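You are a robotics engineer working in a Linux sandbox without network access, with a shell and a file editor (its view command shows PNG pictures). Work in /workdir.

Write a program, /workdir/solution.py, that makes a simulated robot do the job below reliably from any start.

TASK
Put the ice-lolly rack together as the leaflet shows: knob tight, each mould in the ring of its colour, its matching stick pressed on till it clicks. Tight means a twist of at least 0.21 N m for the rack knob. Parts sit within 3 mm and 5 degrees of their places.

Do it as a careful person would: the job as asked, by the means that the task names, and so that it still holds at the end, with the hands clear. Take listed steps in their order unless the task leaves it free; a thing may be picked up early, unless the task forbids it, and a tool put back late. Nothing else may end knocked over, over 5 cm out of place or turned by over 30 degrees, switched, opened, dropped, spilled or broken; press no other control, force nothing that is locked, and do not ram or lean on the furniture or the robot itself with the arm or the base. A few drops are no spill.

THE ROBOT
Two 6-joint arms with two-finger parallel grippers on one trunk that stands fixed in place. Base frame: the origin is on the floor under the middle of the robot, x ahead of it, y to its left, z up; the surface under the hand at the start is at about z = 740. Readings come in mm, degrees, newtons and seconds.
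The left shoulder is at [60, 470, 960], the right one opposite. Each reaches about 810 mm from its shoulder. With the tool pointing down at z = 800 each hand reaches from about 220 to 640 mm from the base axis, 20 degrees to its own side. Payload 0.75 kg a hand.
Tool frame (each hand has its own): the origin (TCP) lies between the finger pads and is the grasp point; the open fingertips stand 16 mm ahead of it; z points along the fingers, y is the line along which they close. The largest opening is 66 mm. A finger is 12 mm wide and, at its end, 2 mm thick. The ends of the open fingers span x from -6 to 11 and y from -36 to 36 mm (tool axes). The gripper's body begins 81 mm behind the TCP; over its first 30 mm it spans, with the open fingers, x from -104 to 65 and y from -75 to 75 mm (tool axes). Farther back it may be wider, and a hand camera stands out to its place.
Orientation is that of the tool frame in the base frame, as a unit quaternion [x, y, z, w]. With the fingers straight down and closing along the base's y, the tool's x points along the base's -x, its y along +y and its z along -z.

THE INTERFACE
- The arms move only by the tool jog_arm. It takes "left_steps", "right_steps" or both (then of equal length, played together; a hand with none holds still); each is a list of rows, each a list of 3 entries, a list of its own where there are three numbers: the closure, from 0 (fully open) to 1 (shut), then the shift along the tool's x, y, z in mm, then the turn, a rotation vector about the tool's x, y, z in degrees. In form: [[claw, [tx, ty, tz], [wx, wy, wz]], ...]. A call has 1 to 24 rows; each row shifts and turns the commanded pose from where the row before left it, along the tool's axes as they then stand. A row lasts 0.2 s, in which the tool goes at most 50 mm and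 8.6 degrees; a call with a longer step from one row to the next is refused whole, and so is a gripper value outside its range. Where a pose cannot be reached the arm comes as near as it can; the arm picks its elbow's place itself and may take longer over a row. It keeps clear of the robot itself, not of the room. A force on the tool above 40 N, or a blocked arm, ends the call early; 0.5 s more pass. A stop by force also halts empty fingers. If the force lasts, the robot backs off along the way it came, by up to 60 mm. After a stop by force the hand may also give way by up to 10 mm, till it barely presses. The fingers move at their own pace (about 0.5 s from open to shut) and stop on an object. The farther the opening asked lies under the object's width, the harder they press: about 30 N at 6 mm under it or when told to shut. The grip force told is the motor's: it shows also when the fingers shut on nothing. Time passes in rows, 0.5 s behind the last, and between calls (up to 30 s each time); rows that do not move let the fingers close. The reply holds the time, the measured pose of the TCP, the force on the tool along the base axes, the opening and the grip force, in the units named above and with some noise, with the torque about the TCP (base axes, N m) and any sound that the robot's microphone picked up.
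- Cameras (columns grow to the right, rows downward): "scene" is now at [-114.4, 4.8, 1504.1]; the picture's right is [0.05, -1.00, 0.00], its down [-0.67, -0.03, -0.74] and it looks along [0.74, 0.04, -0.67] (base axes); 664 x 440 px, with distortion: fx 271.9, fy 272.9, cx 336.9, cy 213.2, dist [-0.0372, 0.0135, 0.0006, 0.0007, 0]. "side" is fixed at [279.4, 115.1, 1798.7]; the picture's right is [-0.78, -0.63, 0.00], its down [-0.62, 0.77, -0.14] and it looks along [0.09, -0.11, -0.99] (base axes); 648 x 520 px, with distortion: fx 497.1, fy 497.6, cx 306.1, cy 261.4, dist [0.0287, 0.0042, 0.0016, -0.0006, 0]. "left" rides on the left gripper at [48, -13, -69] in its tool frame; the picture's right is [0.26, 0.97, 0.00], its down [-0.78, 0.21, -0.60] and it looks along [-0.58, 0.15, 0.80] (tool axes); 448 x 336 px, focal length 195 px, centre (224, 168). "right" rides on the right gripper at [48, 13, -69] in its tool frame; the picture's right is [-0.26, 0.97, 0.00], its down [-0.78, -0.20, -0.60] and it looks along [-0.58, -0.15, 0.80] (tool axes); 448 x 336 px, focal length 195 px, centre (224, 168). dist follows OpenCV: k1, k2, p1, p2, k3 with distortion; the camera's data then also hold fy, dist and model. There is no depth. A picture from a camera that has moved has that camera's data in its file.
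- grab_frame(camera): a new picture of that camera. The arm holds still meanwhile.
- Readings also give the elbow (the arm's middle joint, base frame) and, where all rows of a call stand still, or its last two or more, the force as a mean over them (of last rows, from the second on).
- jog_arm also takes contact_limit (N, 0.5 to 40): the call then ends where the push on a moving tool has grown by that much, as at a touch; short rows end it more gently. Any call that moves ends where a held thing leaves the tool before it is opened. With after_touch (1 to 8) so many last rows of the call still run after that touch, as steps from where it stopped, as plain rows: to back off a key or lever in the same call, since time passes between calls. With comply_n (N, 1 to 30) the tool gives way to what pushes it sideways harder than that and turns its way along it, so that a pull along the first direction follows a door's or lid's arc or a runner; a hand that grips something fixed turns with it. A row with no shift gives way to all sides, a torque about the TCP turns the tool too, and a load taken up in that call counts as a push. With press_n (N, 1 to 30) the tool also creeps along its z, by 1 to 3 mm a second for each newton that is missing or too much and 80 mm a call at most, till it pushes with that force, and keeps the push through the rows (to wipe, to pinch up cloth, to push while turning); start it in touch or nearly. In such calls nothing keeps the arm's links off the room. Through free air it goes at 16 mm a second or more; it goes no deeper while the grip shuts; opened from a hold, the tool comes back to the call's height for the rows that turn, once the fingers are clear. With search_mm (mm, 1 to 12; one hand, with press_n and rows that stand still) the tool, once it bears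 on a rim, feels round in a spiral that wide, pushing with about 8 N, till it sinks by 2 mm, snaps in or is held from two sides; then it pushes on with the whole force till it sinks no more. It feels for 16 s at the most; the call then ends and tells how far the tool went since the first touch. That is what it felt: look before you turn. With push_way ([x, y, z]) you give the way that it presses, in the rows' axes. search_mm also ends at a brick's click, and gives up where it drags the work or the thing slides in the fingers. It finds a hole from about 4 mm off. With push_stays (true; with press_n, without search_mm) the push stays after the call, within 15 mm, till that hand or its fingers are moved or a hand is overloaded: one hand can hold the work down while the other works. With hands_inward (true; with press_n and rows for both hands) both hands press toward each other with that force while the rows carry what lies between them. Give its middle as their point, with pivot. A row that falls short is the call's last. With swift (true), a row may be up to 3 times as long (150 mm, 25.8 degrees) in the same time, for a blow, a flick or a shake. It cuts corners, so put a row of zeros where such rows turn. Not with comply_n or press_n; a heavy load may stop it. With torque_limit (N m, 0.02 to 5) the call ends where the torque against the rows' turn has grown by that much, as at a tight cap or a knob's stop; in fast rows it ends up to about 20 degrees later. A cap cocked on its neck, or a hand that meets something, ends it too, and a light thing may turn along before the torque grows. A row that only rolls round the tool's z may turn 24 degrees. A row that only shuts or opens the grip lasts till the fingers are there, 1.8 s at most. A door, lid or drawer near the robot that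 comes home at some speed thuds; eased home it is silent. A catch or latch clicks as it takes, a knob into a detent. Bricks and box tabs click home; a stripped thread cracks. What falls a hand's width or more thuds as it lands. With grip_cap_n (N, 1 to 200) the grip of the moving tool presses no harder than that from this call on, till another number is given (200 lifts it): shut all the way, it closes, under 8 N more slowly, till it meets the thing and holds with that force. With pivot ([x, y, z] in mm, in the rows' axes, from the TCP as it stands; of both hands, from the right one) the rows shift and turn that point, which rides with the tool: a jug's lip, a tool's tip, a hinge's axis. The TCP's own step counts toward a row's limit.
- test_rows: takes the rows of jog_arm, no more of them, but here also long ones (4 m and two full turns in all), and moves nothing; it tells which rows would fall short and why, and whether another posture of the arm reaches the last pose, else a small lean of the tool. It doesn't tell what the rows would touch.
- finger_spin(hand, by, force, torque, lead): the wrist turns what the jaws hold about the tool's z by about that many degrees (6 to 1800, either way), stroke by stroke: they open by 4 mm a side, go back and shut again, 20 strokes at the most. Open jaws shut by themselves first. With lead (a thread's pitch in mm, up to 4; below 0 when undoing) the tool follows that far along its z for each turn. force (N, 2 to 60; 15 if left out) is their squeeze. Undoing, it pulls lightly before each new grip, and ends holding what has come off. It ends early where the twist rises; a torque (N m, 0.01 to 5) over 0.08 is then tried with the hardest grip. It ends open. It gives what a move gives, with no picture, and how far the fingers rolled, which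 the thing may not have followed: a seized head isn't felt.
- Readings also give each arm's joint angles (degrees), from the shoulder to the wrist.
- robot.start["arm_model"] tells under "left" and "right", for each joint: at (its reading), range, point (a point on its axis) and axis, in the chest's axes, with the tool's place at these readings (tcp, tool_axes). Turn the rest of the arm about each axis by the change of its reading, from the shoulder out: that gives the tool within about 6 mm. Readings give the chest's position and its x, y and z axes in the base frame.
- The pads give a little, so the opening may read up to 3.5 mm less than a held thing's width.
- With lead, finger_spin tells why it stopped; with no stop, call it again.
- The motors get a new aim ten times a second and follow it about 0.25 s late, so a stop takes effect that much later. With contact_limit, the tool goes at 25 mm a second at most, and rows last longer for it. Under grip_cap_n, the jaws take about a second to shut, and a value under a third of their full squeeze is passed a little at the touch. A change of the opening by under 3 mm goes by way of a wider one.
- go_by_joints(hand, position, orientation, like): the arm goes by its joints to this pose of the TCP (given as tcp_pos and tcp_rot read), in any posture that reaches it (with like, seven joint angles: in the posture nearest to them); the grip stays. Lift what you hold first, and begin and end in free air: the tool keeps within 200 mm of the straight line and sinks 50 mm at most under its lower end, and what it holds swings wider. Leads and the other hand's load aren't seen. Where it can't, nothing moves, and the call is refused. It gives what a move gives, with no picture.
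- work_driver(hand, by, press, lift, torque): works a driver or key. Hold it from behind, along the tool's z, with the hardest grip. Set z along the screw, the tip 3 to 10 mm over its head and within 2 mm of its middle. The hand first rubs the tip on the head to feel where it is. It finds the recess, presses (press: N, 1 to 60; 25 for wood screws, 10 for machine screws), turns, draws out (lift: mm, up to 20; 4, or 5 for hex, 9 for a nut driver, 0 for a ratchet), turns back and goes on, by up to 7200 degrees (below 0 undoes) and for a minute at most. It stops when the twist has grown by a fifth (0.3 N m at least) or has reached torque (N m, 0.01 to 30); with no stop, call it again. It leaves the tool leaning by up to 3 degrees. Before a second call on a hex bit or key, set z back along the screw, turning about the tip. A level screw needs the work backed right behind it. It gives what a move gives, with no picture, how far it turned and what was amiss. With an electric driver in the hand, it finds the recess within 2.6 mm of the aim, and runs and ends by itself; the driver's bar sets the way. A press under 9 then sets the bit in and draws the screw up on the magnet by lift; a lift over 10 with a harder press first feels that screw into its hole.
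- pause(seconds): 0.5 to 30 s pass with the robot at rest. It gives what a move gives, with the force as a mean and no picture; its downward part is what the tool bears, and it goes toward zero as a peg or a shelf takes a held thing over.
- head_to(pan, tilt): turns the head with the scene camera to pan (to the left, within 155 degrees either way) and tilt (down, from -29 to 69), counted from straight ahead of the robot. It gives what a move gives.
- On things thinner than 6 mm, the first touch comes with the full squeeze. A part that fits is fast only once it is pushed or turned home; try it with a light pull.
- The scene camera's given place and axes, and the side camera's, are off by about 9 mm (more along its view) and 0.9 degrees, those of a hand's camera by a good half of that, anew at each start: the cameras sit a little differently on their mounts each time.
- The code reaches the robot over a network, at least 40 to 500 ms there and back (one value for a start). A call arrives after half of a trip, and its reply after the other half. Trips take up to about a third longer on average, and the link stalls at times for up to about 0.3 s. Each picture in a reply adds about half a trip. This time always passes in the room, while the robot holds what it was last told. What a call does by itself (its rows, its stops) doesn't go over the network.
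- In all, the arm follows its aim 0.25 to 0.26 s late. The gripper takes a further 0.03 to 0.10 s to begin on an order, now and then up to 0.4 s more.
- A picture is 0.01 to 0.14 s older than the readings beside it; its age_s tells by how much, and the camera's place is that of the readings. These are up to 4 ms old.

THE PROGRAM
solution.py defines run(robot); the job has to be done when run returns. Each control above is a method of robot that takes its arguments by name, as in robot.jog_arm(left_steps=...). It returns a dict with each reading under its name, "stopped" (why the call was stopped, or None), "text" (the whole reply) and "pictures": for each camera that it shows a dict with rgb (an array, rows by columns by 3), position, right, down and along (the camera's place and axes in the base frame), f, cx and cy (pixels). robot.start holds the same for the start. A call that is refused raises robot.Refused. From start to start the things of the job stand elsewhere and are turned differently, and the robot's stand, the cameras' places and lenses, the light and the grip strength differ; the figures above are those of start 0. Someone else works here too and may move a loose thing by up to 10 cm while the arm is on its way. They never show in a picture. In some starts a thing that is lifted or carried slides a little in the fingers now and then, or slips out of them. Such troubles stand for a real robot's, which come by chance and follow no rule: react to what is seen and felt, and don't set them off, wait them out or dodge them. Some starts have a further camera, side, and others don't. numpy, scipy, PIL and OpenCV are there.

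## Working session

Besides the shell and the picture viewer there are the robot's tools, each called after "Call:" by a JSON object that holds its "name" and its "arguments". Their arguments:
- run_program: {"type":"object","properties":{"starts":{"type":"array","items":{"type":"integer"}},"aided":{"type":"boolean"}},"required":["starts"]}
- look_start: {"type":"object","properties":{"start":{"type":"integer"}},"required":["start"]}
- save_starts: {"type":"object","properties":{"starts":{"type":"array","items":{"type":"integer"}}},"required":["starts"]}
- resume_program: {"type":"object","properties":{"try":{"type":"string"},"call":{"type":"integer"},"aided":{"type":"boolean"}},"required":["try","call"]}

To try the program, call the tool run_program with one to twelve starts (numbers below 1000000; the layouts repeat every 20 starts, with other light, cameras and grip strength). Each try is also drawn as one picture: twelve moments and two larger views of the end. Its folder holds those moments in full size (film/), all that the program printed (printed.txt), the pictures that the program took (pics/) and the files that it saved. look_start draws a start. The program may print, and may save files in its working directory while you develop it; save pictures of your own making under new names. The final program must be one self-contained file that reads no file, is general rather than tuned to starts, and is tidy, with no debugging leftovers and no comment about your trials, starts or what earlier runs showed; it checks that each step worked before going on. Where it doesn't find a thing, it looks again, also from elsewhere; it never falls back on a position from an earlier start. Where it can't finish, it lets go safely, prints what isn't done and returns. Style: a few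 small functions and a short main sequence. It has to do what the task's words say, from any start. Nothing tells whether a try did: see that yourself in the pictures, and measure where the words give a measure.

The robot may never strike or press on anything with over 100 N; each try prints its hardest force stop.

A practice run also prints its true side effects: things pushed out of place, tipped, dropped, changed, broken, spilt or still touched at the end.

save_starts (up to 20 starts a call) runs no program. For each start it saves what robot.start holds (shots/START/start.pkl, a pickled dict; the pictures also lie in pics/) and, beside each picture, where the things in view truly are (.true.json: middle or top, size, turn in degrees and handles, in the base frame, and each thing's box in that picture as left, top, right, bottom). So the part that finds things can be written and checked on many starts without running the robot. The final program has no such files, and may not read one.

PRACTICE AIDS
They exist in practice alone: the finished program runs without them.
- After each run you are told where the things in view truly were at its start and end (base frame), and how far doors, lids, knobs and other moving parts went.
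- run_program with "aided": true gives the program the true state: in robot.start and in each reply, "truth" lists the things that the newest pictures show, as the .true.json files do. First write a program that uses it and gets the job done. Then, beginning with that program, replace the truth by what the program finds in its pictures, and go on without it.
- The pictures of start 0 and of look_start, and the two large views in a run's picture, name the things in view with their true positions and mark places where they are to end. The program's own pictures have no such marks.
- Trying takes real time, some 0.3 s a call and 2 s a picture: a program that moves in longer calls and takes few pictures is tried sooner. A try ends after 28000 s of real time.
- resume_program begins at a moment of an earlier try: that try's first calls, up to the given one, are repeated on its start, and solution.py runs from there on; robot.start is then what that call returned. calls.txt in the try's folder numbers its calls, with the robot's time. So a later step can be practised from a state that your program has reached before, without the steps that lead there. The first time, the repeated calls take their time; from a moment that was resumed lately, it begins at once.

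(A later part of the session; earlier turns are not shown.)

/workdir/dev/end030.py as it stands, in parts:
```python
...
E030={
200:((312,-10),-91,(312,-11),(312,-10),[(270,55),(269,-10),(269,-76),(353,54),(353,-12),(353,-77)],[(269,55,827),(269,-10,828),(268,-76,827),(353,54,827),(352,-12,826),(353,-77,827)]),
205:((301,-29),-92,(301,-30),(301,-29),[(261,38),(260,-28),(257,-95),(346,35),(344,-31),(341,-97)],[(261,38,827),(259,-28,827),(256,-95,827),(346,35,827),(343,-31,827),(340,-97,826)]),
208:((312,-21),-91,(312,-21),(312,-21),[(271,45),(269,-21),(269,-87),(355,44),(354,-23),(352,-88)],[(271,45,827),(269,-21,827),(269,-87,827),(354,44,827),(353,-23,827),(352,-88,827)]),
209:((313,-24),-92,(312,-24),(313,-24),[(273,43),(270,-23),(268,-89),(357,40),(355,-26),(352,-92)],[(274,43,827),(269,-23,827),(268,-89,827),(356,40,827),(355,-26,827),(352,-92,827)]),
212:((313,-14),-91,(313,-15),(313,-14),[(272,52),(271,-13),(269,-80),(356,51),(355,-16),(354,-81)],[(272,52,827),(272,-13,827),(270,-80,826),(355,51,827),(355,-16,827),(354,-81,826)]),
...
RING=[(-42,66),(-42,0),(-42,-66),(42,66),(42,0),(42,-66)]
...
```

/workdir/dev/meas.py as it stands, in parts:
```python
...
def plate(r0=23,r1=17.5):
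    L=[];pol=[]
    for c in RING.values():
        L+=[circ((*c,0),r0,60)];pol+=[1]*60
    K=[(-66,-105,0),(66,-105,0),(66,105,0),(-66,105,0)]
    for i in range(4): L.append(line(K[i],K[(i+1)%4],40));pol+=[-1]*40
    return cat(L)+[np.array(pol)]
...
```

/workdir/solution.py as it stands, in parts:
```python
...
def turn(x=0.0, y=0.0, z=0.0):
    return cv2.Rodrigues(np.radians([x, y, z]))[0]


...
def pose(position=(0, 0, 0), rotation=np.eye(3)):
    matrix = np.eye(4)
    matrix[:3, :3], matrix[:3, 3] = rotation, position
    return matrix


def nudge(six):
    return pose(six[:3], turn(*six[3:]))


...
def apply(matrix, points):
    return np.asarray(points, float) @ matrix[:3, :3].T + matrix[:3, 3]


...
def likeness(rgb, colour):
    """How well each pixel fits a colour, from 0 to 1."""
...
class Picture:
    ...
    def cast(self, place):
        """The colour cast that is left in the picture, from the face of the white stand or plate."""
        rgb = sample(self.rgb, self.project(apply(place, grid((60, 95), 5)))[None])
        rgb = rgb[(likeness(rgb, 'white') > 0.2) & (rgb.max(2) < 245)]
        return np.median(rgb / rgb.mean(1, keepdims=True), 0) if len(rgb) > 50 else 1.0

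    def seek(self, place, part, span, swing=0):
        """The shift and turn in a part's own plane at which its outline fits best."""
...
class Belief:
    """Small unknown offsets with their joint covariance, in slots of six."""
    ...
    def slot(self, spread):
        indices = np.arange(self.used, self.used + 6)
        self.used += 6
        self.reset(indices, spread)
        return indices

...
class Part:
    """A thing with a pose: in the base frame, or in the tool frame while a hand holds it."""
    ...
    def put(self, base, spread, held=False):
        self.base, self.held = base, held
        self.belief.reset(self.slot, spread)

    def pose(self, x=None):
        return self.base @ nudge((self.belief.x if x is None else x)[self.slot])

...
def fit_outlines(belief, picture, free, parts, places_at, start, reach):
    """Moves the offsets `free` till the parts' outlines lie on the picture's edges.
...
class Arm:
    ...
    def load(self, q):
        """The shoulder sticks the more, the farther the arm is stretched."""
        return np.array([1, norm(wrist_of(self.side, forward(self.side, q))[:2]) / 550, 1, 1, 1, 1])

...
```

```bash
cd /workdir/dev; grep -h "\] twist" ../runs/028_start4[345]/log.txt | awk '{print $NF}' | tr '\n' ' ' | cut -c1-400; echo; cat > k15.py <<'E'
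import sys,glob,json,re,cv2,numpy as np
sys.path.insert(0,'/workdir')
import solution as S
from numpy.linalg import inv,norm
from end030 import E030,RING
def pics(d,cam):
    for f in sorted(glob.glob(d+'/pics/*_%s.json'%cam),key=lambda f:int(f.split('/')[-1].split('_')[0])):
        j=json.load(open(f));j['file']=f[:-4]+'png';j['cam']=S.pose(j['position'],np.c_[j['right'],j['down'],j['along']]);yield j
def regrips(d):
    P=list(pics(d,'left'));best=run=1
    for a,b in zip(P,P[1:]):
        run=run+1 if norm(a['cam'][:3,3]-b['cam'][:3,3])<12 and a['position'][2]<925 and abs(a['down'][2]-b['down'][2])<.05 and a['along'][2]<-.72 else 1;best=max(best,run)
    return best
def tilts(d,pl,yaw,K):
    plate_pose=S.pose((*pl,795),S.turn(z=yaw+90));out=[];P=list(pics(d,'right'))
    for c,k in zip(S.COLOURS,K):
        top=np.array([k[0],k[1],k[2]+44.3])
        near=[j for j in P if norm((S.apply(j['cam'],(0,0,0))+69*0)[:2]-top[:2])<95 and j['position'][2]<1000]
        def tcp(j): # hand camera to TCP
            M=S.pose((48,13,-69),np.c_[(-.26,.97,0),(-.78,-.2,-.6),(-.58,-.15,.8)]);return (j['cam']@inv(M))[:3,3]
        j=[j for j in near if norm(tcp(j)[:2]-top[:2])<30 and 880<tcp(j)[2]<922][-1]
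        j['rgb']=cv2.imread(j['file'])[...,::-1].copy();pic=S.Picture(j)
        b=S.Belief(3);plate=S.Part(b,'plate','white',S.PLATE,0);stick=S.Part(b,'stick',c,S.STICK,0);cam=b.slot((8,8,8,3,3,3))
        plate.put(plate_pose,(.4,.4,.2,.05,.05,.4));stick.put(S.pose(top-44.3*S.UP),(.5,.5,.4,4,4,.1))
        plate.posts={i:(*r,19.5,41) for i,r in enumerate(RING)}
        def places(x,parts,shift=np.zeros(6)):
            C=inv(j['cam'])@S.pose((*top[:2],830))@S.nudge(x[cam]+shift)@S.pose((-top[0],-top[1],-830))
            return [C@p.pose(x)@(S.pose(44.3*S.UP) if p is stick else np.eye(4)) for p in parts]
        best=(0,)
        for dz in(0,-7,7,-14):
            s=pic.seek(places(b.x,[plate],np.r_[0,0,dz,0,0,0])[0],plate,16,6);x=b.x.copy();x[cam]=np.r_[s[:2],dz,0,0,0]
            x[cam[5]]=s[5];x[cam[:2]]+=(np.eye(3)-S.turn(z=s[5]))[:2,:2]@(np.array(pl)-top[:2])
            for r in(20,8): x,_,sh=S.fit_outlines(b,pic,np.r_[cam,plate.slot],[plate],lambda x:places(x,[plate]),x,r)
            if sh[0]>best[0]: best=sh[0],x
            if sh[0]>.75: break
        x=best[1];pic=S.Picture(j,pic.cast(places(x,[plate])[0]))
        for r in(12,6): x,_,sh=S.fit_outlines(b,pic,np.r_[cam,plate.slot,stick.slot],[plate,stick],lambda x:places(x,[plate,stick]),x,r)
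        out.append((norm(x[stick.slot[3:5]]),*sh))
    return out
if sys.argv[1]=='029':
    for d in sorted(glob.glob('../runs/029_*')):
        t={m[1]:(eval(m[2]),float(m[3]),float(m[4])) for m in re.finditer(r'TRUTH (.*?) \[(.*?)\] (\S+) (\S+)',open(d+'/log.txt').read())}
        p=t['lolly rack plate'];o=tilts(d,p[0][:2],p[1],[t[c+' lolly stick'][0] for c in S.COLOURS])
        print(d[8:],regrips(d),*['%.1f|%d%s'%(a[0],t[c+' lolly stick'][2],'?'*int(a[1]<.6 or a[2]<.4)) for a,c in zip(o,S.COLOURS)],flush=True)
else:
    for s,(st,yaw,pl,kn,M,K) in E030.items():
        d='../runs/030_start%d'%s;print(s,'knob regrips',regrips(d),'tilts',*['%.1f%s'%(a[0],'?'*int(a[1]<.6 or a[2]<.4)) for a in tilts(d,pl,yaw,K)],flush=True)
E
export OMP_NUM_THREADS=1 OPENBLAS_NUM_THREADS=1; (timeout 550 python3 k15.py 029 > /tmp/a.txt 2>&1 & timeout 550 python3 k15.py 030 >/tmp/b.txt 2>&1; wait); echo "measured|true:"; cat /tmp/a.txt /tmp/b.txt; rm -rf ../__pycache__
```

```text
-109.3 -109.6 -109.6 -109.3 -109.1 -109.4 -109.4 -109.4 -109.3 77.4 70.6 64.3 -109.3 -109.3 -109.6 -109.7 -109.8 -109.5 -109.2 -109.6 -109.2 -42.5 -49.3 -55.8 -109.9 -109.5 -109.6 -110.1 -109.5 -109.6 -109.7 -109.5 -110.0 74.9 68.4 61.8 

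measured|true:
029_start101 2 1.3|0 0.6|1 0.9|1 0.8|1 1.1|0 0.3|1
029_start102 2 1.4|0 0.2|1 1.3|0 1.4|0 0.5|0 2.2|1
029_start103 8 0.4|1 4.0|4 0.5|1 2.0|1 0.5|2 0.2|1
029_start104 9 0.8|0 0.2|0 1.1|0 1.9|0 1.2|0 1.2|0
029_start106 9 0.2|1 0.5|1 0.9|0 0.8|0 0.6|0 0.5|0
029_start107 6 1.1|0 0.9|2 0.5|1 1.5|0 1.1|1 0.9|0
029_start110 8 1.1|2 1.1|2 0.4|1 0.6|0 3.4|3 0.3|1
029_start111 8 0.5|1 0.8|0 1.0|2 1.5|0 0.7|1 1.4|0
029_start113 8 0.4|1 1.6|0 0.5|0 0.7|0 1.7|1 0.3|1
029_start115 9 0.9|0 3.1|3 0.5|1 0.7|1 0.5|1 0.8|0
029_start117 8 0.2|1 1.0|1 1.1|0 3.5|2 1.9|0 0.5|1
029_start119 9 0.2|1 0.6|1 0.4|1 0.2|1 0.4|1 0.5|0
200 knob regrips 9 tilts 0.2 0.2 0.4 1.1 1.3 0.4
205 knob regrips 8 tilts 0.1 0.2 0.5 2.2 0.0 1.1
208 knob regrips 8 tilts 1.2 0.1 0.8 0.4 0.5 0.9
209 knob regrips 8 tilts 4.1 0.3 0.7 1.0 0.9 1.1
212 knob regrips 9 tilts 0.2 1.2 1.2 1.4 0.8 1.2
214 knob regrips 8 tilts 0.3 0.6 0.9 2.0 0.3 0.5
216 knob regrips 8 tilts 1.1 0.2 0.9 3.2 0.8 0.4
218 knob regrips 8 tilts 0.8 0.5 1.4 0.5 2.2 0.5
221 knob regrips 5 tilts 0.1 0.3 1.1 0.5 0.4 0.4
223 knob regrips 9 tilts 0.5 0.4 0.5 0.9 0.8 0.6
226 knob regrips 8 tilts 2.2 0.4 1.8 2.2 1.0 0.9
230 knob regrips 8 tilts 1.5 0.5 0.3 0.2 0.8 0.8
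```

```bash
cd /workdir/dev; python3 - <<'E'
import glob,re
for d in sorted(glob.glob('../runs/030_*'))+['../runs/028_start44','../runs/029_start101','../runs/029_start103']:
    L=[l.split() for l in open(d+'/calls.txt')];s=''.join({'grab_frame':'G','go_by_joints':'T'}.get(l[3],'j') for l in L)
    m=max(re.finditer(r'G(?:j{5,19}G){5,}j*T',s),key=lambda m:len(m[0]))
    print(d[8:],'calls between the pictures of the knob strokes:',[len(a) for a in m[0][1:-1].split('G')])
E
grep -h "TRUTH mould board\|STEP fit_mould\|STEP start_knob\|TROUBLE" ../runs/029_start106/log.txt | cut -c1-90
python3 - <<'E'
import glob,pickle
last=None
for f in sorted(glob.glob('/workdir/runs/029_start106/t*.pkl')):
    t=pickle.load(open(f,'rb'));t=t['things'] if isinstance(t,dict) else t
    for a in t:
        if a['name']=='mould board' and a['centre']!=last: last=a['centre'];print(f[-7:-4],last,a['yaw'])
E
f=$(ls ../runs/030_start209/pics/*_right.png | sort -t/ -k5 -n | tail -1); echo $f; python3 -c "
import cv2;cv2.imwrite('/tmp/m.png',cv2.resize(cv2.imread('$f'),None,fx=2.5,fy=2.5,interpolation=cv2.INTER_CUBIC))"
```

```text
030_start200 calls between the pictures of the knob strokes: [6, 9, 9, 9, 9, 9, 9, 9, 9, 13]
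030_start205 calls between the pictures of the knob strokes: [6, 9, 9, 9, 9, 9, 9, 9, 9, 17, 13]
030_start208 calls between the pictures of the knob strokes: [6, 9, 9, 9, 9, 9, 9, 9, 9, 13]
030_start209 calls between the pictures of the knob strokes: [6, 9, 9, 9, 9, 9, 9, 9, 9, 12]
030_start212 calls between the pictures of the knob strokes: [6, 9, 9, 9, 9, 9, 9, 9, 9, 13]
030_start214 calls between the pictures of the knob strokes: [6, 9, 9, 9, 9, 9, 9, 9, 9, 12]
030_start216 calls between the pictures of the knob strokes: [6, 9, 9, 9, 9, 9, 9, 9, 9, 12]
030_start218 calls between the pictures of the knob strokes: [6, 9, 9, 9, 9, 9, 9, 9, 9, 13]
030_start221 calls between the pictures of the knob strokes: [6, 9, 9, 9, 9, 9, 9, 9, 9, 14]
030_start223 calls between the pictures of the knob strokes: [6, 9, 9, 9, 9, 9, 9, 9, 9, 14]
030_start226 calls between the pictures of the knob strokes: [6, 9, 9, 9, 9, 9, 9, 9, 9, 13]
030_start230 calls between the pictures of the knob strokes: [6, 9, 9, 9, 9, 9, 9, 9, 9, 12]
028_start44 calls between the pictures of the knob strokes: [6, 9, 9, 9, 9, 9, 9, 9, 9, 13]
029_start101 calls between the pictures of the knob strokes: [6, 9, 9, 9, 9, 9, 9, 9, 9, 13]
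029_start103 calls between the pictures of the knob strokes: [6, 9, 9, 9, 9, 9, 9, 9, 9, 17, 14, 12]
[63] === STEP start_knob
[70] TROUBLE Trouble('the knob is not where it was')
[75] === STEP start_knob
[220] === STEP fit_mould purple
[259] === STEP fit_mould blue
[293] === STEP fit_mould green
[327] === STEP fit_mould yellow
[361] === STEP fit_mould orange
[392] === STEP fit_mould red
001 [502.0, 287.0, 750.0] -85.0
230 [500.0, 287.0, 750.0] -86.0
269 [501.0, 287.0, 750.0] -86.0
270 [500.0, 287.0, 750.0] -86.0
338 [499.0, 287.0, 750.0] -86.0
402 [499.0, 288.0, 750.0] -86.0
403 [498.0, 288.0, 750.0] -85.0
../runs/030_start209/pics/673_right.png
```

View /tmp/m.png

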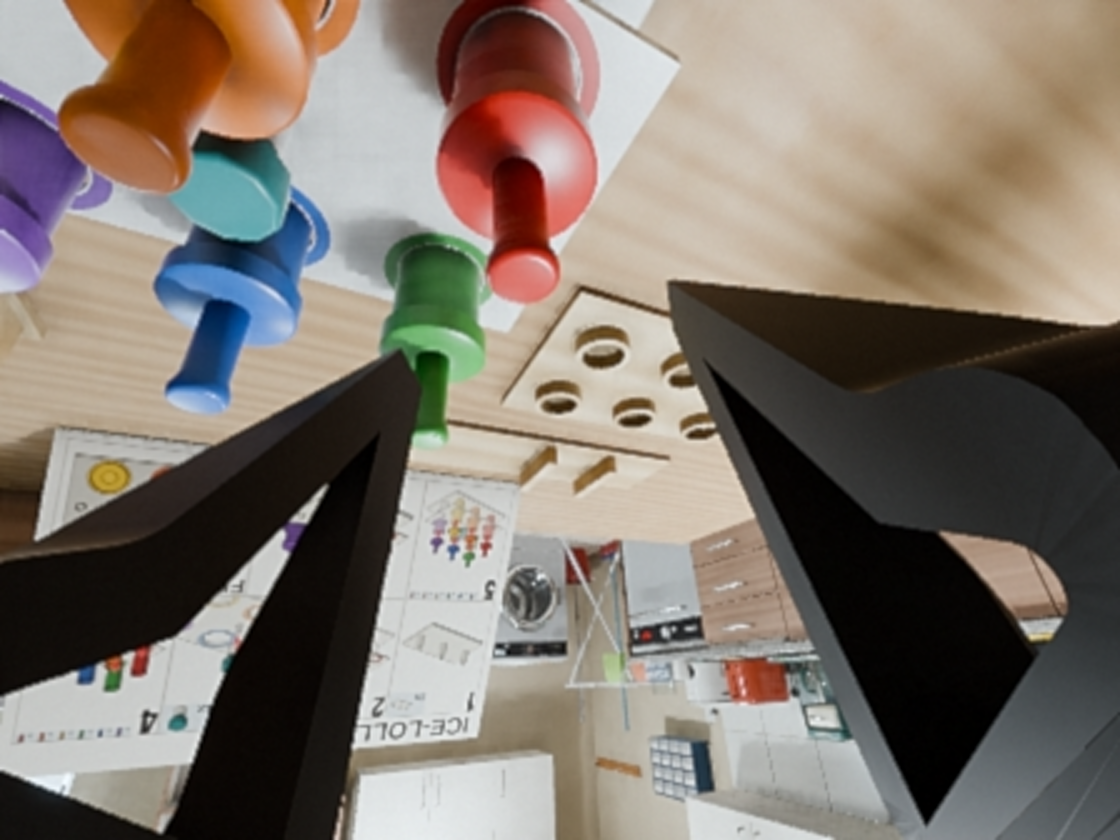

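Call:
{"name": "run_program", "arguments": {"starts": [302,304,307,311,313,315,317,319], "aided": false}}

```text
start 302: the program ran to its end; ended at 1024 s after 633 calls; force stops 0; side effects: none; picture: runs/031_start302/film.png
truly, at the start (base frame, mm): lolly stand middle [477.0, -15.0, 774.0], turned -97.0 degrees; lolly rack plate middle [627.0, 230.0, 770.0], turned -90.0 degrees; red lolly mould middle [503.0, 232.0, 789.0], turned 179.0 degrees; orange lolly mould middle [434.0, 303.0, 789.0], turned 179.0 degrees; yellow lolly mould middle [502.0, 162.0, 789.0], turned 179.0 degrees; green lolly mould middle [432.0, 163.0, 789.0], turned 179.0 degrees; blue lolly mould middle [504.0, 302.0, 789.0], turned 179.0 degrees; purple lolly mould middle [433.0, 233.0, 789.0], turned 179.0 degrees; rack knob middle [627.0, 85.0, 767.0], turned 180.0 degrees; red lolly stick middle [456.0, -354.0, 807.0], turned -175.0 degrees; orange lolly stick middle [525.0, -348.0, 807.0], turned -175.0 degrees; yellow lolly stick middle [514.0, -209.0, 807.0], turned -175.0 degrees; green lolly stick middle [444.0, -215.0, 807.0], turned -175.0 degrees; blue lolly stick middle [450.0, -284.0, 807.0], turned -175.0 degrees; purple lolly stick middle [519.0, -279.0, 807.0], turned -175.0 degrees; stick block middle [485.0, -282.0, 774.0], turned -85.0 degrees
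truly, at the end (base frame, mm): lolly stand middle [303.0, -24.0, 774.0], turned -93.0 degrees; lolly rack plate middle [303.0, -24.0, 792.0], turned -93.0 degrees; red lolly mould middle [265.0, 43.0, 793.0], turned 179.0 degrees; orange lolly mould middle [262.0, -22.0, 793.0], turned 177.0 degrees; yellow lolly mould middle [257.0, -88.0, 793.0], turned 176.0 degrees; green lolly mould middle [349.0, 39.0, 793.0], turned 176.0 degrees; blue lolly mould middle [345.0, -27.0, 793.0], turned 177.0 degrees; purple lolly mould middle [342.0, -93.0, 793.0], turned 176.0 degrees; rack knob middle [303.0, -24.0, 814.0], turned 154.0 degrees; red lolly stick middle [265.0, 44.0, 827.0], turned 178.0 degrees; orange lolly stick middle [262.0, -22.0, 827.0], turned 177.0 degrees; yellow lolly stick middle [257.0, -88.0, 827.0], turned 176.0 degrees; green lolly stick middle [348.0, 39.0, 827.0], turned 176.0 degrees; blue lolly stick middle [344.0, -27.0, 827.0], turned 177.0 degrees; purple lolly stick middle [341.0, -93.0, 827.0], turned 177.0 degrees; stick block middle [485.0, -281.0, 774.0], turned -85.0 degrees
The rack is complete.

start 304: the program ran to its end; ended at 744 s after 486 calls; force stops 0; side effects: none; picture: runs/031_start304/film.png
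truly, at the start (base frame, mm): lolly stand middle [477.0, -16.0, 774.0], turned -97.0 degrees; lolly rack plate middle [627.0, 230.0, 770.0], turned -90.0 degrees; red lolly mould middle [492.0, 233.0, 789.0], turned -178.0 degrees; orange lolly mould middle [420.0, 301.0, 789.0], turned -178.0 degrees; yellow lolly mould middle [494.0, 163.0, 789.0], turned -178.0 degrees; green lolly mould middle [424.0, 161.0, 789.0], turned -178.0 degrees; blue lolly mould middle [490.0, 303.0, 789.0], turned -178.0 degrees; purple lolly mould middle [422.0, 231.0, 789.0], turned -178.0 degrees; rack knob middle [627.0, 85.0, 767.0], turned 180.0 degrees; red lolly stick middle [430.0, -322.0, 807.0], turned 177.0 degrees; orange lolly stick middle [500.0, -326.0, 807.0], turned 177.0 degrees; yellow lolly stick middle [508.0, -186.0, 807.0], turned 177.0 degrees; green lolly stick middle [438.0, -182.0, 807.0], turned 177.0 degrees; blue lolly stick middle [434.0, -252.0, 807.0], turned 177.0 degrees; purple lolly stick middle [504.0, -256.0, 807.0], turned 177.0 degrees; mould board middle [457.0, 232.0, 750.0], turned -88.0 degrees
truly, at the end (base frame, mm): lolly stand middle [301.0, -26.0, 774.0], turned -95.0 degrees; lolly rack plate middle [301.0, -27.0, 792.0], turned -95.0 degrees; red lolly mould middle [266.0, 42.0, 793.0], turned 177.0 degrees; orange lolly mould middle [259.0, -23.0, 793.0], turned 176.0 degrees; yellow lolly mould middle [253.0, -89.0, 793.0], turned 177.0 degrees; green lolly mould middle [348.0, 36.0, 793.0], turned 177.0 degrees; blue lolly mould middle [342.0, -31.0, 793.0], turned 177.0 degrees; purple lolly mould middle [336.0, -96.0, 793.0], turned 179.0 degrees; rack knob middle [301.0, -26.0, 814.0], turned 156.0 degrees; red lolly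 stick middle [430.0, -322.0, 807.0], turned 177.0 degrees; orange lolly stick middle [500.0, -326.0, 807.0], turned 177.0 degrees; yellow lolly stick middle [508.0, -186.0, 807.0], turned 177.0 degrees; green lolly stick middle [438.0, -182.0, 807.0], turned 177.0 degrees; blue lolly stick middle [434.0, -252.0, 807.0], turned 177.0 degrees; purple lolly stick middle [504.0, -256.0, 807.0], turned 177.0 degrees; stick block middle [469.0, -254.0, 774.0], turned -93.0 degrees
meet_rack: the plate was not found
meet_rack: the plate was not found
meet_rack: the plate was not found
meet_rack: the plate was not found
Not done: red stick, orange stick, yellow stick, green stick, blue stick, purple stick

start 307: the program ran to its end; ended at 940 s after 656 calls; force stops 0; side effects: none; picture: runs/031_start307/film.png
truly, at the start (base frame, mm): lolly stand middle [459.0, -12.0, 774.0], turned -88.0 degrees; lolly rack plate middle [620.0, 218.0, 770.0], turned -89.0 degrees; red lolly mould middle [497.0, 230.0, 789.0], turned 180.0 degrees; orange lolly mould middle [427.0, 300.0, 789.0], turned 180.0 degrees; yellow lolly mould middle [497.0, 160.0, 789.0], turned 180.0 degrees; green lolly mould middle [427.0, 160.0, 789.0], turned 180.0 degrees; blue lolly mould middle [497.0, 300.0, 789.0], turned 180.0 degrees; purple lolly mould middle [427.0, 230.0, 789.0], turned 180.0 degrees; rack knob middle [622.0, 73.0, 767.0], turned -179.0 degrees; red lolly stick middle [448.0, -344.0, 807.0], turned -176.0 degrees; orange lolly stick middle [518.0, -340.0, 807.0], turned -176.0 degrees; yellow lolly stick middle [509.0, -200.0, 807.0], turned -176.0 degrees; green lolly stick middle [439.0, -205.0, 807.0], turned -176.0 degrees; blue lolly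 stick middle [443.0, -274.0, 807.0], turned -176.0 degrees; purple lolly stick middle [513.0, -270.0, 807.0], turned -176.0 degrees; mould board middle [462.0, 230.0, 750.0], turned -90.0 degrees
truly, at the end (base frame, mm): lolly stand middle [314.0, -18.0, 774.0], turned -88.0 degrees; lolly rack plate middle [314.0, -18.0, 792.0], turned -88.0 degrees; red lolly mould middle [269.0, 46.0, 793.0], turned -176.0 degrees; orange lolly mould middle [272.0, -19.0, 793.0], turned -178.0 degrees; yellow lolly mould middle [274.0, -86.0, 793.0], turned -178.0 degrees; green lolly mould middle [354.0, 49.0, 793.0], turned -176.0 degrees; blue lolly mould middle [356.0, -17.0, 793.0], turned -178.0 degrees; purple lolly mould middle [358.0, -83.0, 793.0], turned -178.0 degrees; rack knob middle [314.0, -18.0, 814.0], turned 158.0 degrees; red lolly stick middle [269.0, 46.0, 827.0], turned -178.0 degrees; orange lolly stick middle [271.0, -19.0, 826.0], turned -177.0 degrees; yellow lolly stick middle [274.0, -86.0, 827.0], turned -177.0 degrees; green lolly stick middle [354.0, 49.0, 827.0], turned -177.0 degrees; blue lolly stick middle [356.0, -17.0, 827.0], turned -177.0 degrees; purple lolly stick middle [358.0, -83.0, 827.0], turned -177.0 degrees; stick block middle [478.0, -272.0, 774.0], turned -86.0 degrees
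The rack is complete.

start 311: the program ran to its end; ended at 857 s after 640 calls; force stops 0; side effects: none; picture: runs/031_start311/film.png
truly, at the start (base frame, mm): lolly stand middle [478.0, -31.0, 774.0], turned -88.0 degrees; lolly rack plate middle [624.0, 223.0, 770.0], turned -91.0 degrees; red lolly mould middle [497.0, 230.0, 789.0], turned 180.0 degrees; orange lolly mould middle [427.0, 300.0, 789.0], turned 180.0 degrees; yellow lolly mould middle [497.0, 160.0, 789.0], turned 180.0 degrees; green lolly mould middle [427.0, 160.0, 789.0], turned 180.0 degrees; blue lolly mould middle [497.0, 300.0, 789.0], turned 180.0 degrees; purple lolly mould middle [427.0, 230.0, 789.0], turned 180.0 degrees; rack knob middle [620.0, 78.0, 767.0], turned 179.0 degrees; red lolly stick middle [441.0, -354.0, 807.0], turned 172.0 degrees; orange lolly stick middle [510.0, -364.0, 807.0], turned 172.0 degrees; yellow lolly stick middle [530.0, -225.0, 807.0], turned 172.0 degrees; green lolly stick middle [461.0, -215.0, 807.0], turned 172.0 degrees; blue lolly stick middle [451.0, -285.0, 807.0], turned 172.0 degrees; purple lolly stick middle [520.0, -295.0, 807.0], turned 172.0 degrees; stick block middle [486.0, -290.0, 774.0], turned -98.0 degrees
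truly, at the end (base frame, mm): lolly stand middle [305.0, -33.0, 774.0], turned -91.0 degrees; lolly rack plate middle [305.0, -33.0, 792.0], turned -91.0 degrees; red lolly mould middle [264.0, 34.0, 793.0], turned -179.0 degrees; orange lolly mould middle [263.0, -33.0, 793.0], turned 178.0 degrees; yellow lolly mould middle [261.0, -99.0, 793.0], turned 180.0 degrees; green lolly mould middle [348.0, 32.0, 793.0], turned -180.0 degrees; blue lolly mould middle [347.0, -34.0, 793.0], turned 178.0 degrees; purple lolly mould middle [346.0, -100.0, 793.0], turned 180.0 degrees; rack knob middle [305.0, -33.0, 814.0], turned 154.0 degrees; red lolly stick middle [265.0, 34.0, 827.0], turned 179.0 degrees; orange lolly stick middle [263.0, -33.0, 827.0], turned 177.0 degrees; yellow lolly stick middle [261.0, -99.0, 827.0], turned 174.0 degrees; green lolly stick middle [347.0, 32.0, 827.0], turned 178.0 degrees; blue lolly stick middle [347.0, -34.0, 828.0], turned 178.0 degrees; purple lolly stick middle [345.0, -100.0, 827.0], turned 178.0 degrees; stick block middle [486.0, -290.0, 774.0], turned -98.0 degrees
The rack is complete.

start 313: the program ran to its end; ended at 891 s after 654 calls; force stops 0; side effects: none; picture: runs/031_start313/film.png
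truly, at the start (base frame, mm): lolly stand middle [453.0, -10.0, 774.0], turned -84.0 degrees; lolly rack plate middle [627.0, 230.0, 770.0], turned -90.0 degrees; red lolly mould middle [495.0, 238.0, 789.0], turned -177.0 degrees; orange lolly mould middle [422.0, 304.0, 789.0], turned -177.0 degrees; yellow lolly mould middle [499.0, 168.0, 789.0], turned -177.0 degrees; green lolly mould middle [429.0, 165.0, 789.0], turned -177.0 degrees; blue lolly mould middle [492.0, 308.0, 789.0], turned -177.0 degrees; purple lolly mould middle [426.0, 234.0, 789.0], turned -177.0 degrees; rack knob middle [627.0, 85.0, 767.0], turned 180.0 degrees; red lolly stick middle [476.0, -353.0, 807.0], turned -166.0 degrees; orange lolly stick middle [544.0, -336.0, 807.0], turned -166.0 degrees; yellow lolly stick middle [510.0, -200.0, 807.0], turned -166.0 degrees; green lolly stick middle [442.0, -217.0, 807.0], turned -166.0 degrees; blue lolly stick middle [459.0, -285.0, 807.0], turned -166.0 degrees; purple lolly stick middle [527.0, -268.0, 807.0], turned -166.0 degrees; stick block middle [493.0, -277.0, 774.0], turned -76.0 degrees
truly, at the end (base frame, mm): lolly stand middle [327.0, -20.0, 774.0], turned -87.0 degrees; lolly rack plate middle [326.0, -20.0, 792.0], turned -86.0 degrees; red lolly mould middle [280.0, 42.0, 793.0], turned -173.0 degrees; orange lolly mould middle [284.0, -24.0, 793.0], turned -172.0 degrees; yellow lolly mould middle [289.0, -89.0, 793.0], turned -170.0 degrees; green lolly mould middle [364.0, 48.0, 793.0], turned -174.0 degrees; blue lolly mould middle [368.0, -18.0, 793.0], turned -171.0 degrees; purple lolly mould middle [372.0, -84.0, 793.0], turned -173.0 degrees; rack knob middle [327.0, -20.0, 814.0], turned 161.0 degrees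; red lolly stick middle [279.0, 42.0, 827.0], turned -177.0 degrees; orange lolly stick middle [283.0, -24.0, 826.0], turned 180.0 degrees; yellow lolly stick middle [288.0, -89.0, 827.0], turned -177.0 degrees; green lolly stick middle [363.0, 48.0, 827.0], turned -177.0 degrees; blue lolly stick middle [369.0, -17.0, 827.0], turned -178.0 degrees; purple lolly stick middle [371.0, -84.0, 827.0], turned -177.0 degrees; stick block middle [493.0, -277.0, 774.0], turned -76.0 degrees
The rack is complete.

start 315: the program ran to its end; ended at 1026 s after 676 calls; force stops 0; side effects: none; picture: runs/031_start315/film.png
truly, at the start (base frame, mm): lolly stand middle [460.0, -1.0, 774.0], turned -91.0 degrees; lolly rack plate middle [627.0, 230.0, 770.0], turned -90.0 degrees; red lolly mould middle [492.0, 241.0, 789.0], turned -174.0 degrees; orange lolly mould middle [415.0, 303.0, 789.0], turned -174.0 degrees; yellow lolly mould middle [499.0, 171.0, 789.0], turned -174.0 degrees; green lolly mould middle [430.0, 164.0, 789.0], turned -174.0 degrees; blue lolly mould middle [484.0, 310.0, 789.0], turned -174.0 degrees; purple lolly mould middle [422.0, 233.0, 789.0], turned -174.0 degrees; rack knob middle [627.0, 85.0, 767.0], turned 180.0 degrees; red lolly stick middle [446.0, -377.0, 807.0], turned 177.0 degrees; orange lolly stick middle [516.0, -380.0, 807.0], turned 177.0 degrees; yellow lolly stick middle [522.0, -240.0, 807.0], turned 177.0 degrees; green lolly stick middle [452.0, -237.0, 807.0], turned 177.0 degrees; blue lolly stick middle [449.0, -307.0, 807.0], turned 177.0 degrees; purple lolly stick middle [519.0, -310.0, 807.0], turned 177.0 degrees; stick block middle [484.0, -308.0, 774.0], turned -93.0 degrees
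truly, at the end (base frame, mm): lolly stand middle [294.0, -20.0, 774.0], turned -94.0 degrees; lolly rack plate middle [295.0, -21.0, 792.0], turned -94.0 degrees; red lolly mould middle [257.0, 48.0, 793.0], turned -177.0 degrees; orange lolly mould middle [253.0, -17.0, 793.0], turned -177.0 degrees; yellow lolly mould middle [249.0, -84.0, 793.0], turned -178.0 degrees; green lolly mould middle [341.0, 41.0, 793.0], turned -174.0 degrees; blue lolly mould middle [337.0, -25.0, 793.0], turned -176.0 degrees; purple lolly mould middle [332.0, -90.0, 793.0], turned -173.0 degrees; rack knob middle [294.0, -20.0, 814.0], turned 157.0 degrees; red lolly stick middle [257.0, 48.0, 826.0], turned 175.0 degrees; orange lolly stick middle [253.0, -17.0, 827.0], turned 175.0 degrees; yellow lolly stick middle [249.0, -84.0, 827.0], turned 175.0 degrees; green lolly stick middle [341.0, 41.0, 827.0], turned 176.0 degrees; blue lolly stick middle [338.0, -25.0, 827.0], turned 174.0 degrees; purple lolly stick middle [332.0, -90.0, 826.0], turned 175.0 degrees; stick block middle [484.0, -308.0, 774.0], turned -93.0 degrees
The rack is complete.

start 317: the program ran to its end; ended at 1133 s after 732 calls; force stops 0; side effects: none; picture: runs/031_start317/film.png
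truly, at the start (base frame, mm): lolly stand middle [492.0, -18.0, 774.0], turned -88.0 degrees; lolly rack plate middle [627.0, 230.0, 770.0], turned -90.0 degrees; red lolly mould middle [497.0, 230.0, 789.0], turned 180.0 degrees; orange lolly mould middle [427.0, 300.0, 789.0], turned 180.0 degrees; yellow lolly mould middle [497.0, 160.0, 789.0], turned 180.0 degrees; green lolly mould middle [427.0, 160.0, 789.0], turned 180.0 degrees; blue lolly mould middle [497.0, 300.0, 789.0], turned 180.0 degrees; purple lolly mould middle [427.0, 230.0, 789.0], turned 180.0 degrees; rack knob middle [627.0, 85.0, 767.0], turned 180.0 degrees; red lolly stick middle [466.0, -331.0, 807.0], turned -174.0 degrees; orange lolly stick middle [536.0, -324.0, 807.0], turned -174.0 degrees; yellow lolly stick middle [521.0, -185.0, 807.0], turned -174.0 degrees; green lolly stick middle [452.0, -192.0, 807.0], turned -174.0 degrees; blue lolly stick middle [459.0, -262.0, 807.0], turned -174.0 degrees; purple lolly stick middle [529.0, -254.0, 807.0], turned -174.0 degrees; stick block middle [494.0, -258.0, 774.0], turned -84.0 degrees
truly, at the end (base frame, mm): lolly stand middle [314.0, -19.0, 774.0], turned -90.0 degrees; lolly rack plate middle [314.0, -19.0, 792.0], turned -90.0 degrees; red lolly mould middle [272.0, 46.0, 793.0], turned -176.0 degrees; orange lolly mould middle [273.0, -19.0, 793.0], turned -164.0 degrees; yellow lolly mould middle [272.0, -85.0, 793.0], turned -179.0 degrees; green lolly mould middle [357.0, 46.0, 793.0], turned -178.0 degrees; blue lolly mould middle [356.0, -20.0, 793.0], turned -179.0 degrees; purple lolly mould middle [356.0, -86.0, 793.0], turned -177.0 degrees; rack knob middle [314.0, -19.0, 814.0], turned 160.0 degrees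; red lolly stick middle [272.0, 46.0, 827.0], turned 180.0 degrees; orange lolly stick middle [274.0, -19.0, 827.0], turned -174.0 degrees; yellow lolly stick middle [271.0, -85.0, 827.0], turned 179.0 degrees; green lolly stick middle [358.0, 46.0, 827.0], turned 174.0 degrees; blue lolly stick middle [355.0, -20.0, 827.0], turned 179.0 degrees; purple lolly stick middle [355.0, -86.0, 827.0], turned -180.0 degrees; stick block middle [494.0, -258.0, 774.0], turned -84.0 degrees
The rack is complete.

start 319: the program ran to its end; ended at 1154 s after 797 calls; force stops 0; side effects: none; picture: runs/031_start319/film.png
truly, at the start (base frame, mm): lolly stand middle [458.0, -17.0, 774.0], turned -92.0 degrees; lolly rack plate middle [627.0, 230.0, 770.0], turned -90.0 degrees; red lolly mould middle [497.0, 230.0, 789.0], turned 180.0 degrees; orange lolly mould middle [427.0, 300.0, 789.0], turned 180.0 degrees; yellow lolly mould middle [497.0, 160.0, 789.0], turned 180.0 degrees; green lolly mould middle [427.0, 160.0, 789.0], turned 180.0 degrees; blue lolly mould middle [497.0, 300.0, 789.0], turned 180.0 degrees; purple lolly mould middle [427.0, 230.0, 789.0], turned 180.0 degrees; rack knob middle [627.0, 85.0, 767.0], turned 180.0 degrees; red lolly stick middle [471.0, -357.0, 807.0], turned -168.0 degrees; orange lolly stick middle [540.0, -342.0, 807.0], turned -168.0 degrees; yellow lolly stick middle [511.0, -205.0, 807.0], turned -168.0 degrees; green lolly stick middle [443.0, -220.0, 807.0], turned -168.0 degrees; blue lolly stick middle [457.0, -288.0, 807.0], turned -168.0 degrees; purple lolly stick middle [526.0, -274.0, 807.0], turned -168.0 degrees; stick block middle [491.0, -281.0, 774.0], turned -78.0 degrees
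truly, at the end (base frame, mm): lolly stand middle [319.0, -23.0, 774.0], turned -93.0 degrees; lolly rack plate middle [319.0, -24.0, 792.0], turned -92.0 degrees; red lolly mould middle [280.0, 44.0, 793.0], turned 178.0 degrees; orange lolly mould middle [277.0, -22.0, 793.0], turned 177.0 degrees; yellow lolly mould middle [273.0, -89.0, 793.0], turned 179.0 degrees; green lolly mould middle [364.0, 40.0, 793.0], turned 178.0 degrees; blue lolly mould middle [361.0, -26.0, 793.0], turned 179.0 degrees; purple lolly mould middle [357.0, -92.0, 793.0], turned 178.0 degrees; rack knob middle [319.0, -23.0, 814.0], turned 154.0 degrees; red lolly stick middle [279.0, 44.0, 827.0], turned 177.0 degrees; orange lolly stick middle [277.0, -22.0, 827.0], turned 173.0 degrees; yellow lolly stick middle [273.0, -89.0, 827.0], turned 177.0 degrees; green lolly stick middle [363.0, 40.0, 827.0], turned 178.0 degrees; blue lolly stick middle [360.0, -26.0, 827.0], turned 178.0 degrees; purple lolly stick middle [357.0, -92.0, 827.0], turned 177.0 degrees; stick block middle [491.0, -281.0, 774.0], turned -78.0 degrees
The rack is complete.
```

```bash
cd /workdir/dev; ls ../runs/031_start304/pics | grep png | grep -v left | tr '\n' ' '; python3 - <<'E'
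import cv2,glob,numpy as np
F=sorted(glob.glob('../runs/031_start304/pics/*_right.png'))
F=F[-14:][:6];print(F)
ims=[cv2.imread(f) for f in F]
cv2.imwrite('/tmp/m.png',np.vstack([np.hstack(ims[:3]),np.hstack(ims[3:6])]))
E
```

```text
000_right.png 000_scene.png 000_side.png 004_scene.png 012_right.png 014_right.png 473_right.png 475_right.png 479_scene.png 481_right.png 488_right.png 490_right.png 494_scene.png 496_right.png 503_right.png 505_right.png 509_scene.png 511_right.png 518_right.png 520_right.png 524_scene.png 526_right.png ['../runs/031_start304/pics/012_right.png', '../runs/031_start304/pics/014_right.png', '../runs/031_start304/pics/473_right.png', '../runs/031_start304/pics/475_right.png', '../runs/031_start304/pics/481_right.png', '../runs/031_start304/pics/488_right.png']
```

View /tmp/m.png

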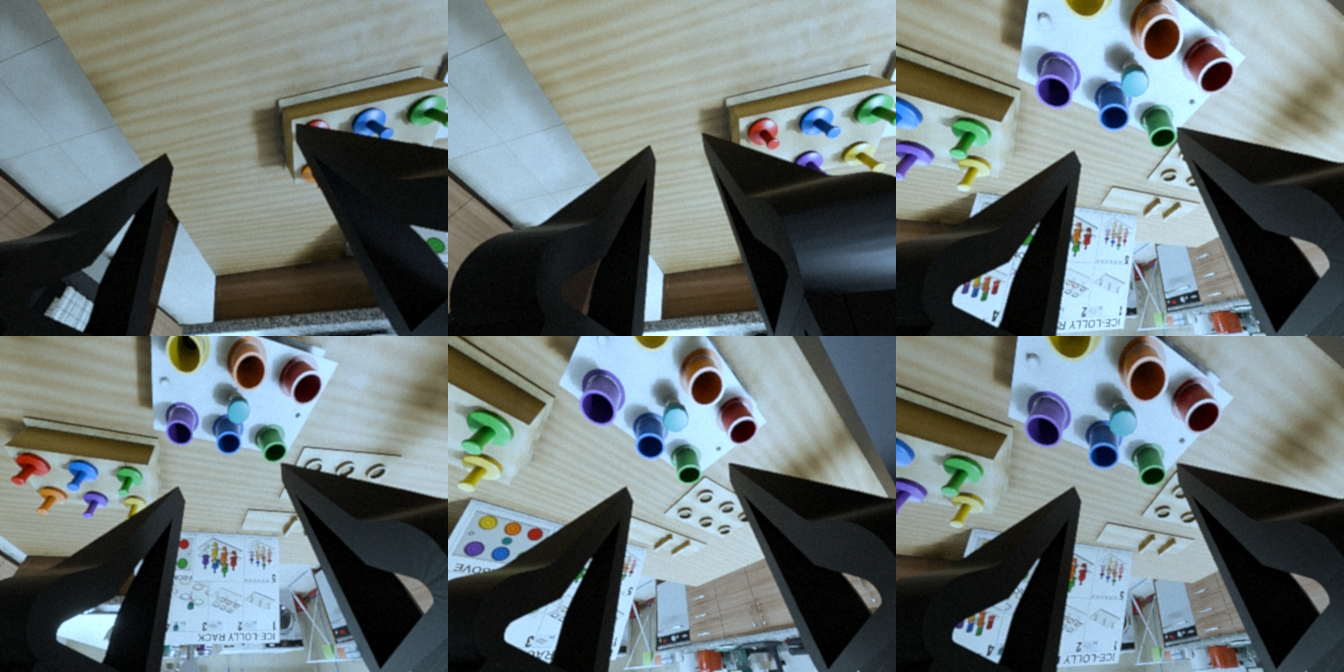

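```bash
cd /workdir/dev; cat > k16.py <<'E'
import sys,glob,pickle,cv2,numpy as np
sys.path.insert(0,'/workdir')
import solution as S
np.set_printoptions(precision=2,suppress=True,linewidth=200)
im=np.float32(cv2.imread('../runs/031_start304/pics/473_right.png')[...,::-1])
for n,(x,y) in dict(plate=(190,72),plate2=(295,95),wood=(380,90),wood2=(150,135),wood3=(60,20)).items():
    p=im[y-3:y+4,x-3:x+4].mean((0,1))[None,None];print(n,p[0,0],'sat %.2f white-likeness %.2f'%(cv2.cvtColor(p,cv2.COLOR_RGB2HSV)[0,0,1],S.likeness(p,'white')[0,0]))
C=[]
for d in sorted(glob.glob('../runs/02[0489]_*')):
    st=pickle.load(open(max(glob.glob(d+'/ck*.pkl')),'rb'));C.append([np.broadcast_to(c,3) for c in(st['cast'],st['arms'][0]['cast'],st['arms'][1]['cast'])])
C=np.array(C);br=np.log(C[...,2]/C[...,0]);g=np.log(C[...,1]/np.sqrt(C[...,0]*C[...,2]))
print('log B/R percentiles 0,5,50,95,100 per camera');print(np.percentile(br,[0,5,50,95,100],axis=0).T);print('green',np.percentile(g,[0,5,50,95,100]))
E
python3 k16.py; rm -rf ../__pycache__; ls ../shots | tr '\n' ' '; ls ../shots/0 ../shots/0/pics
```

```text
plate [188.98 232.18 254.22] sat 0.26 white-likeness 0.18
plate2 [203.55 249.47 254.84] sat 0.20 white-likeness 0.41
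wood [168.37 177.47 170.57] sat 0.05 white-likeness 1.00
wood2 [180.96 193.04 188.92] sat 0.06 white-likeness 0.99
wood3 [159.86 165.14 148.88] sat 0.10 white-likeness 0.84
log B/R percentiles 0,5,50,95,100 per camera
[[-0.14 -0.1  -0.03  0.03  0.07]
 [-0.24 -0.15 -0.04  0.03  0.07]
 [-0.17 -0.09 -0.05  0.04  0.08]]
green [-0.03 -0.01  0.01  0.02  0.03]
0 1 10 11 12 13 14 15 16 17 18 19 2 3 4 5 6 7 8 9 ../shots/0:
pics
start.pkl

../shots/0/pics:
000_left.json
000_left.png
000_left.true.json
000_right.json
000_right.png
000_right.true.json
000_scene.json
000_scene.png
000_scene.true.json
000_side.json
000_side.png
000_side.true.json
```

Call:
{"name": "save_starts", "arguments": {"starts": [304,400,401,402,403,404,405,406,407,408,409,410,411,412,413,414,415,416,417,418]}}

```text
shots/304: start.pkl, pics/000_scene.true.json, pics/000_right.true.json, pics/000_left.true.json, pics/000_side.true.json
shots/400: start.pkl, pics/000_scene.true.json, pics/000_right.true.json, pics/000_left.true.json, pics/000_side.true.json
shots/401: start.pkl, pics/000_scene.true.json, pics/000_right.true.json, pics/000_left.true.json, pics/000_side.true.json
shots/402: start.pkl, pics/000_scene.true.json, pics/000_right.true.json, pics/000_left.true.json, pics/000_side.true.json
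shots/403: start.pkl, pics/000_scene.true.json, pics/000_right.true.json, pics/000_left.true.json, pics/000_side.true.json
shots/404: start.pkl, pics/000_scene.true.json, pics/000_right.true.json, pics/000_left.true.json, pics/000_side.true.json
shots/405: start.pkl, pics/000_scene.true.json, pics/000_right.true.json, pics/000_left.true.json, pics/000_side.true.json
shots/406: start.pkl, pics/000_scene.true.json, pics/000_right.true.json, pics/000_left.true.json, pics/000_side.true.json
shots/407: start.pkl, pics/000_scene.true.json, pics/000_right.true.json, pics/000_left.true.json, pics/000_side.true.json
shots/408: start.pkl, pics/000_scene.true.json, pics/000_right.true.json, pics/000_left.true.json, pics/000_side.true.json
shots/409: start.pkl, pics/000_scene.true.json, pics/000_right.true.json, pics/000_left.true.json, pics/000_side.true.json
shots/410: start.pkl, pics/000_scene.true.json, pics/000_right.true.json, pics/000_left.true.json, pics/000_side.true.json
shots/411: start.pkl, pics/000_scene.true.json, pics/000_right.true.json, pics/000_left.true.json, pics/000_side.true.json
shots/412: start.pkl, pics/000_scene.true.json, pics/000_right.true.json, pics/000_left.true.json, pics/000_side.true.json
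shots/413: start.pkl, pics/000_scene.true.json, pics/000_right.true.json, pics/000_left.true.json, pics/000_side.true.json
shots/414: start.pkl, pics/000_scene.true.json, pics/000_right.true.json, pics/000_left.true.json, pics/000_side.true.json
shots/415: start.pkl, pics/000_scene.true.json, pics/000_right.true.json, pics/000_left.true.json, pics/000_side.true.json
shots/416: start.pkl, pics/000_scene.true.json, pics/000_right.true.json, pics/000_left.true.json, pics/000_side.true.json
shots/417: start.pkl, pics/000_scene.true.json, pics/000_right.true.json, pics/000_left.true.json, pics/000_side.true.json
shots/418: start.pkl, pics/000_scene.true.json, pics/000_right.true.json, pics/000_left.true.json, pics/000_side.true.json
```

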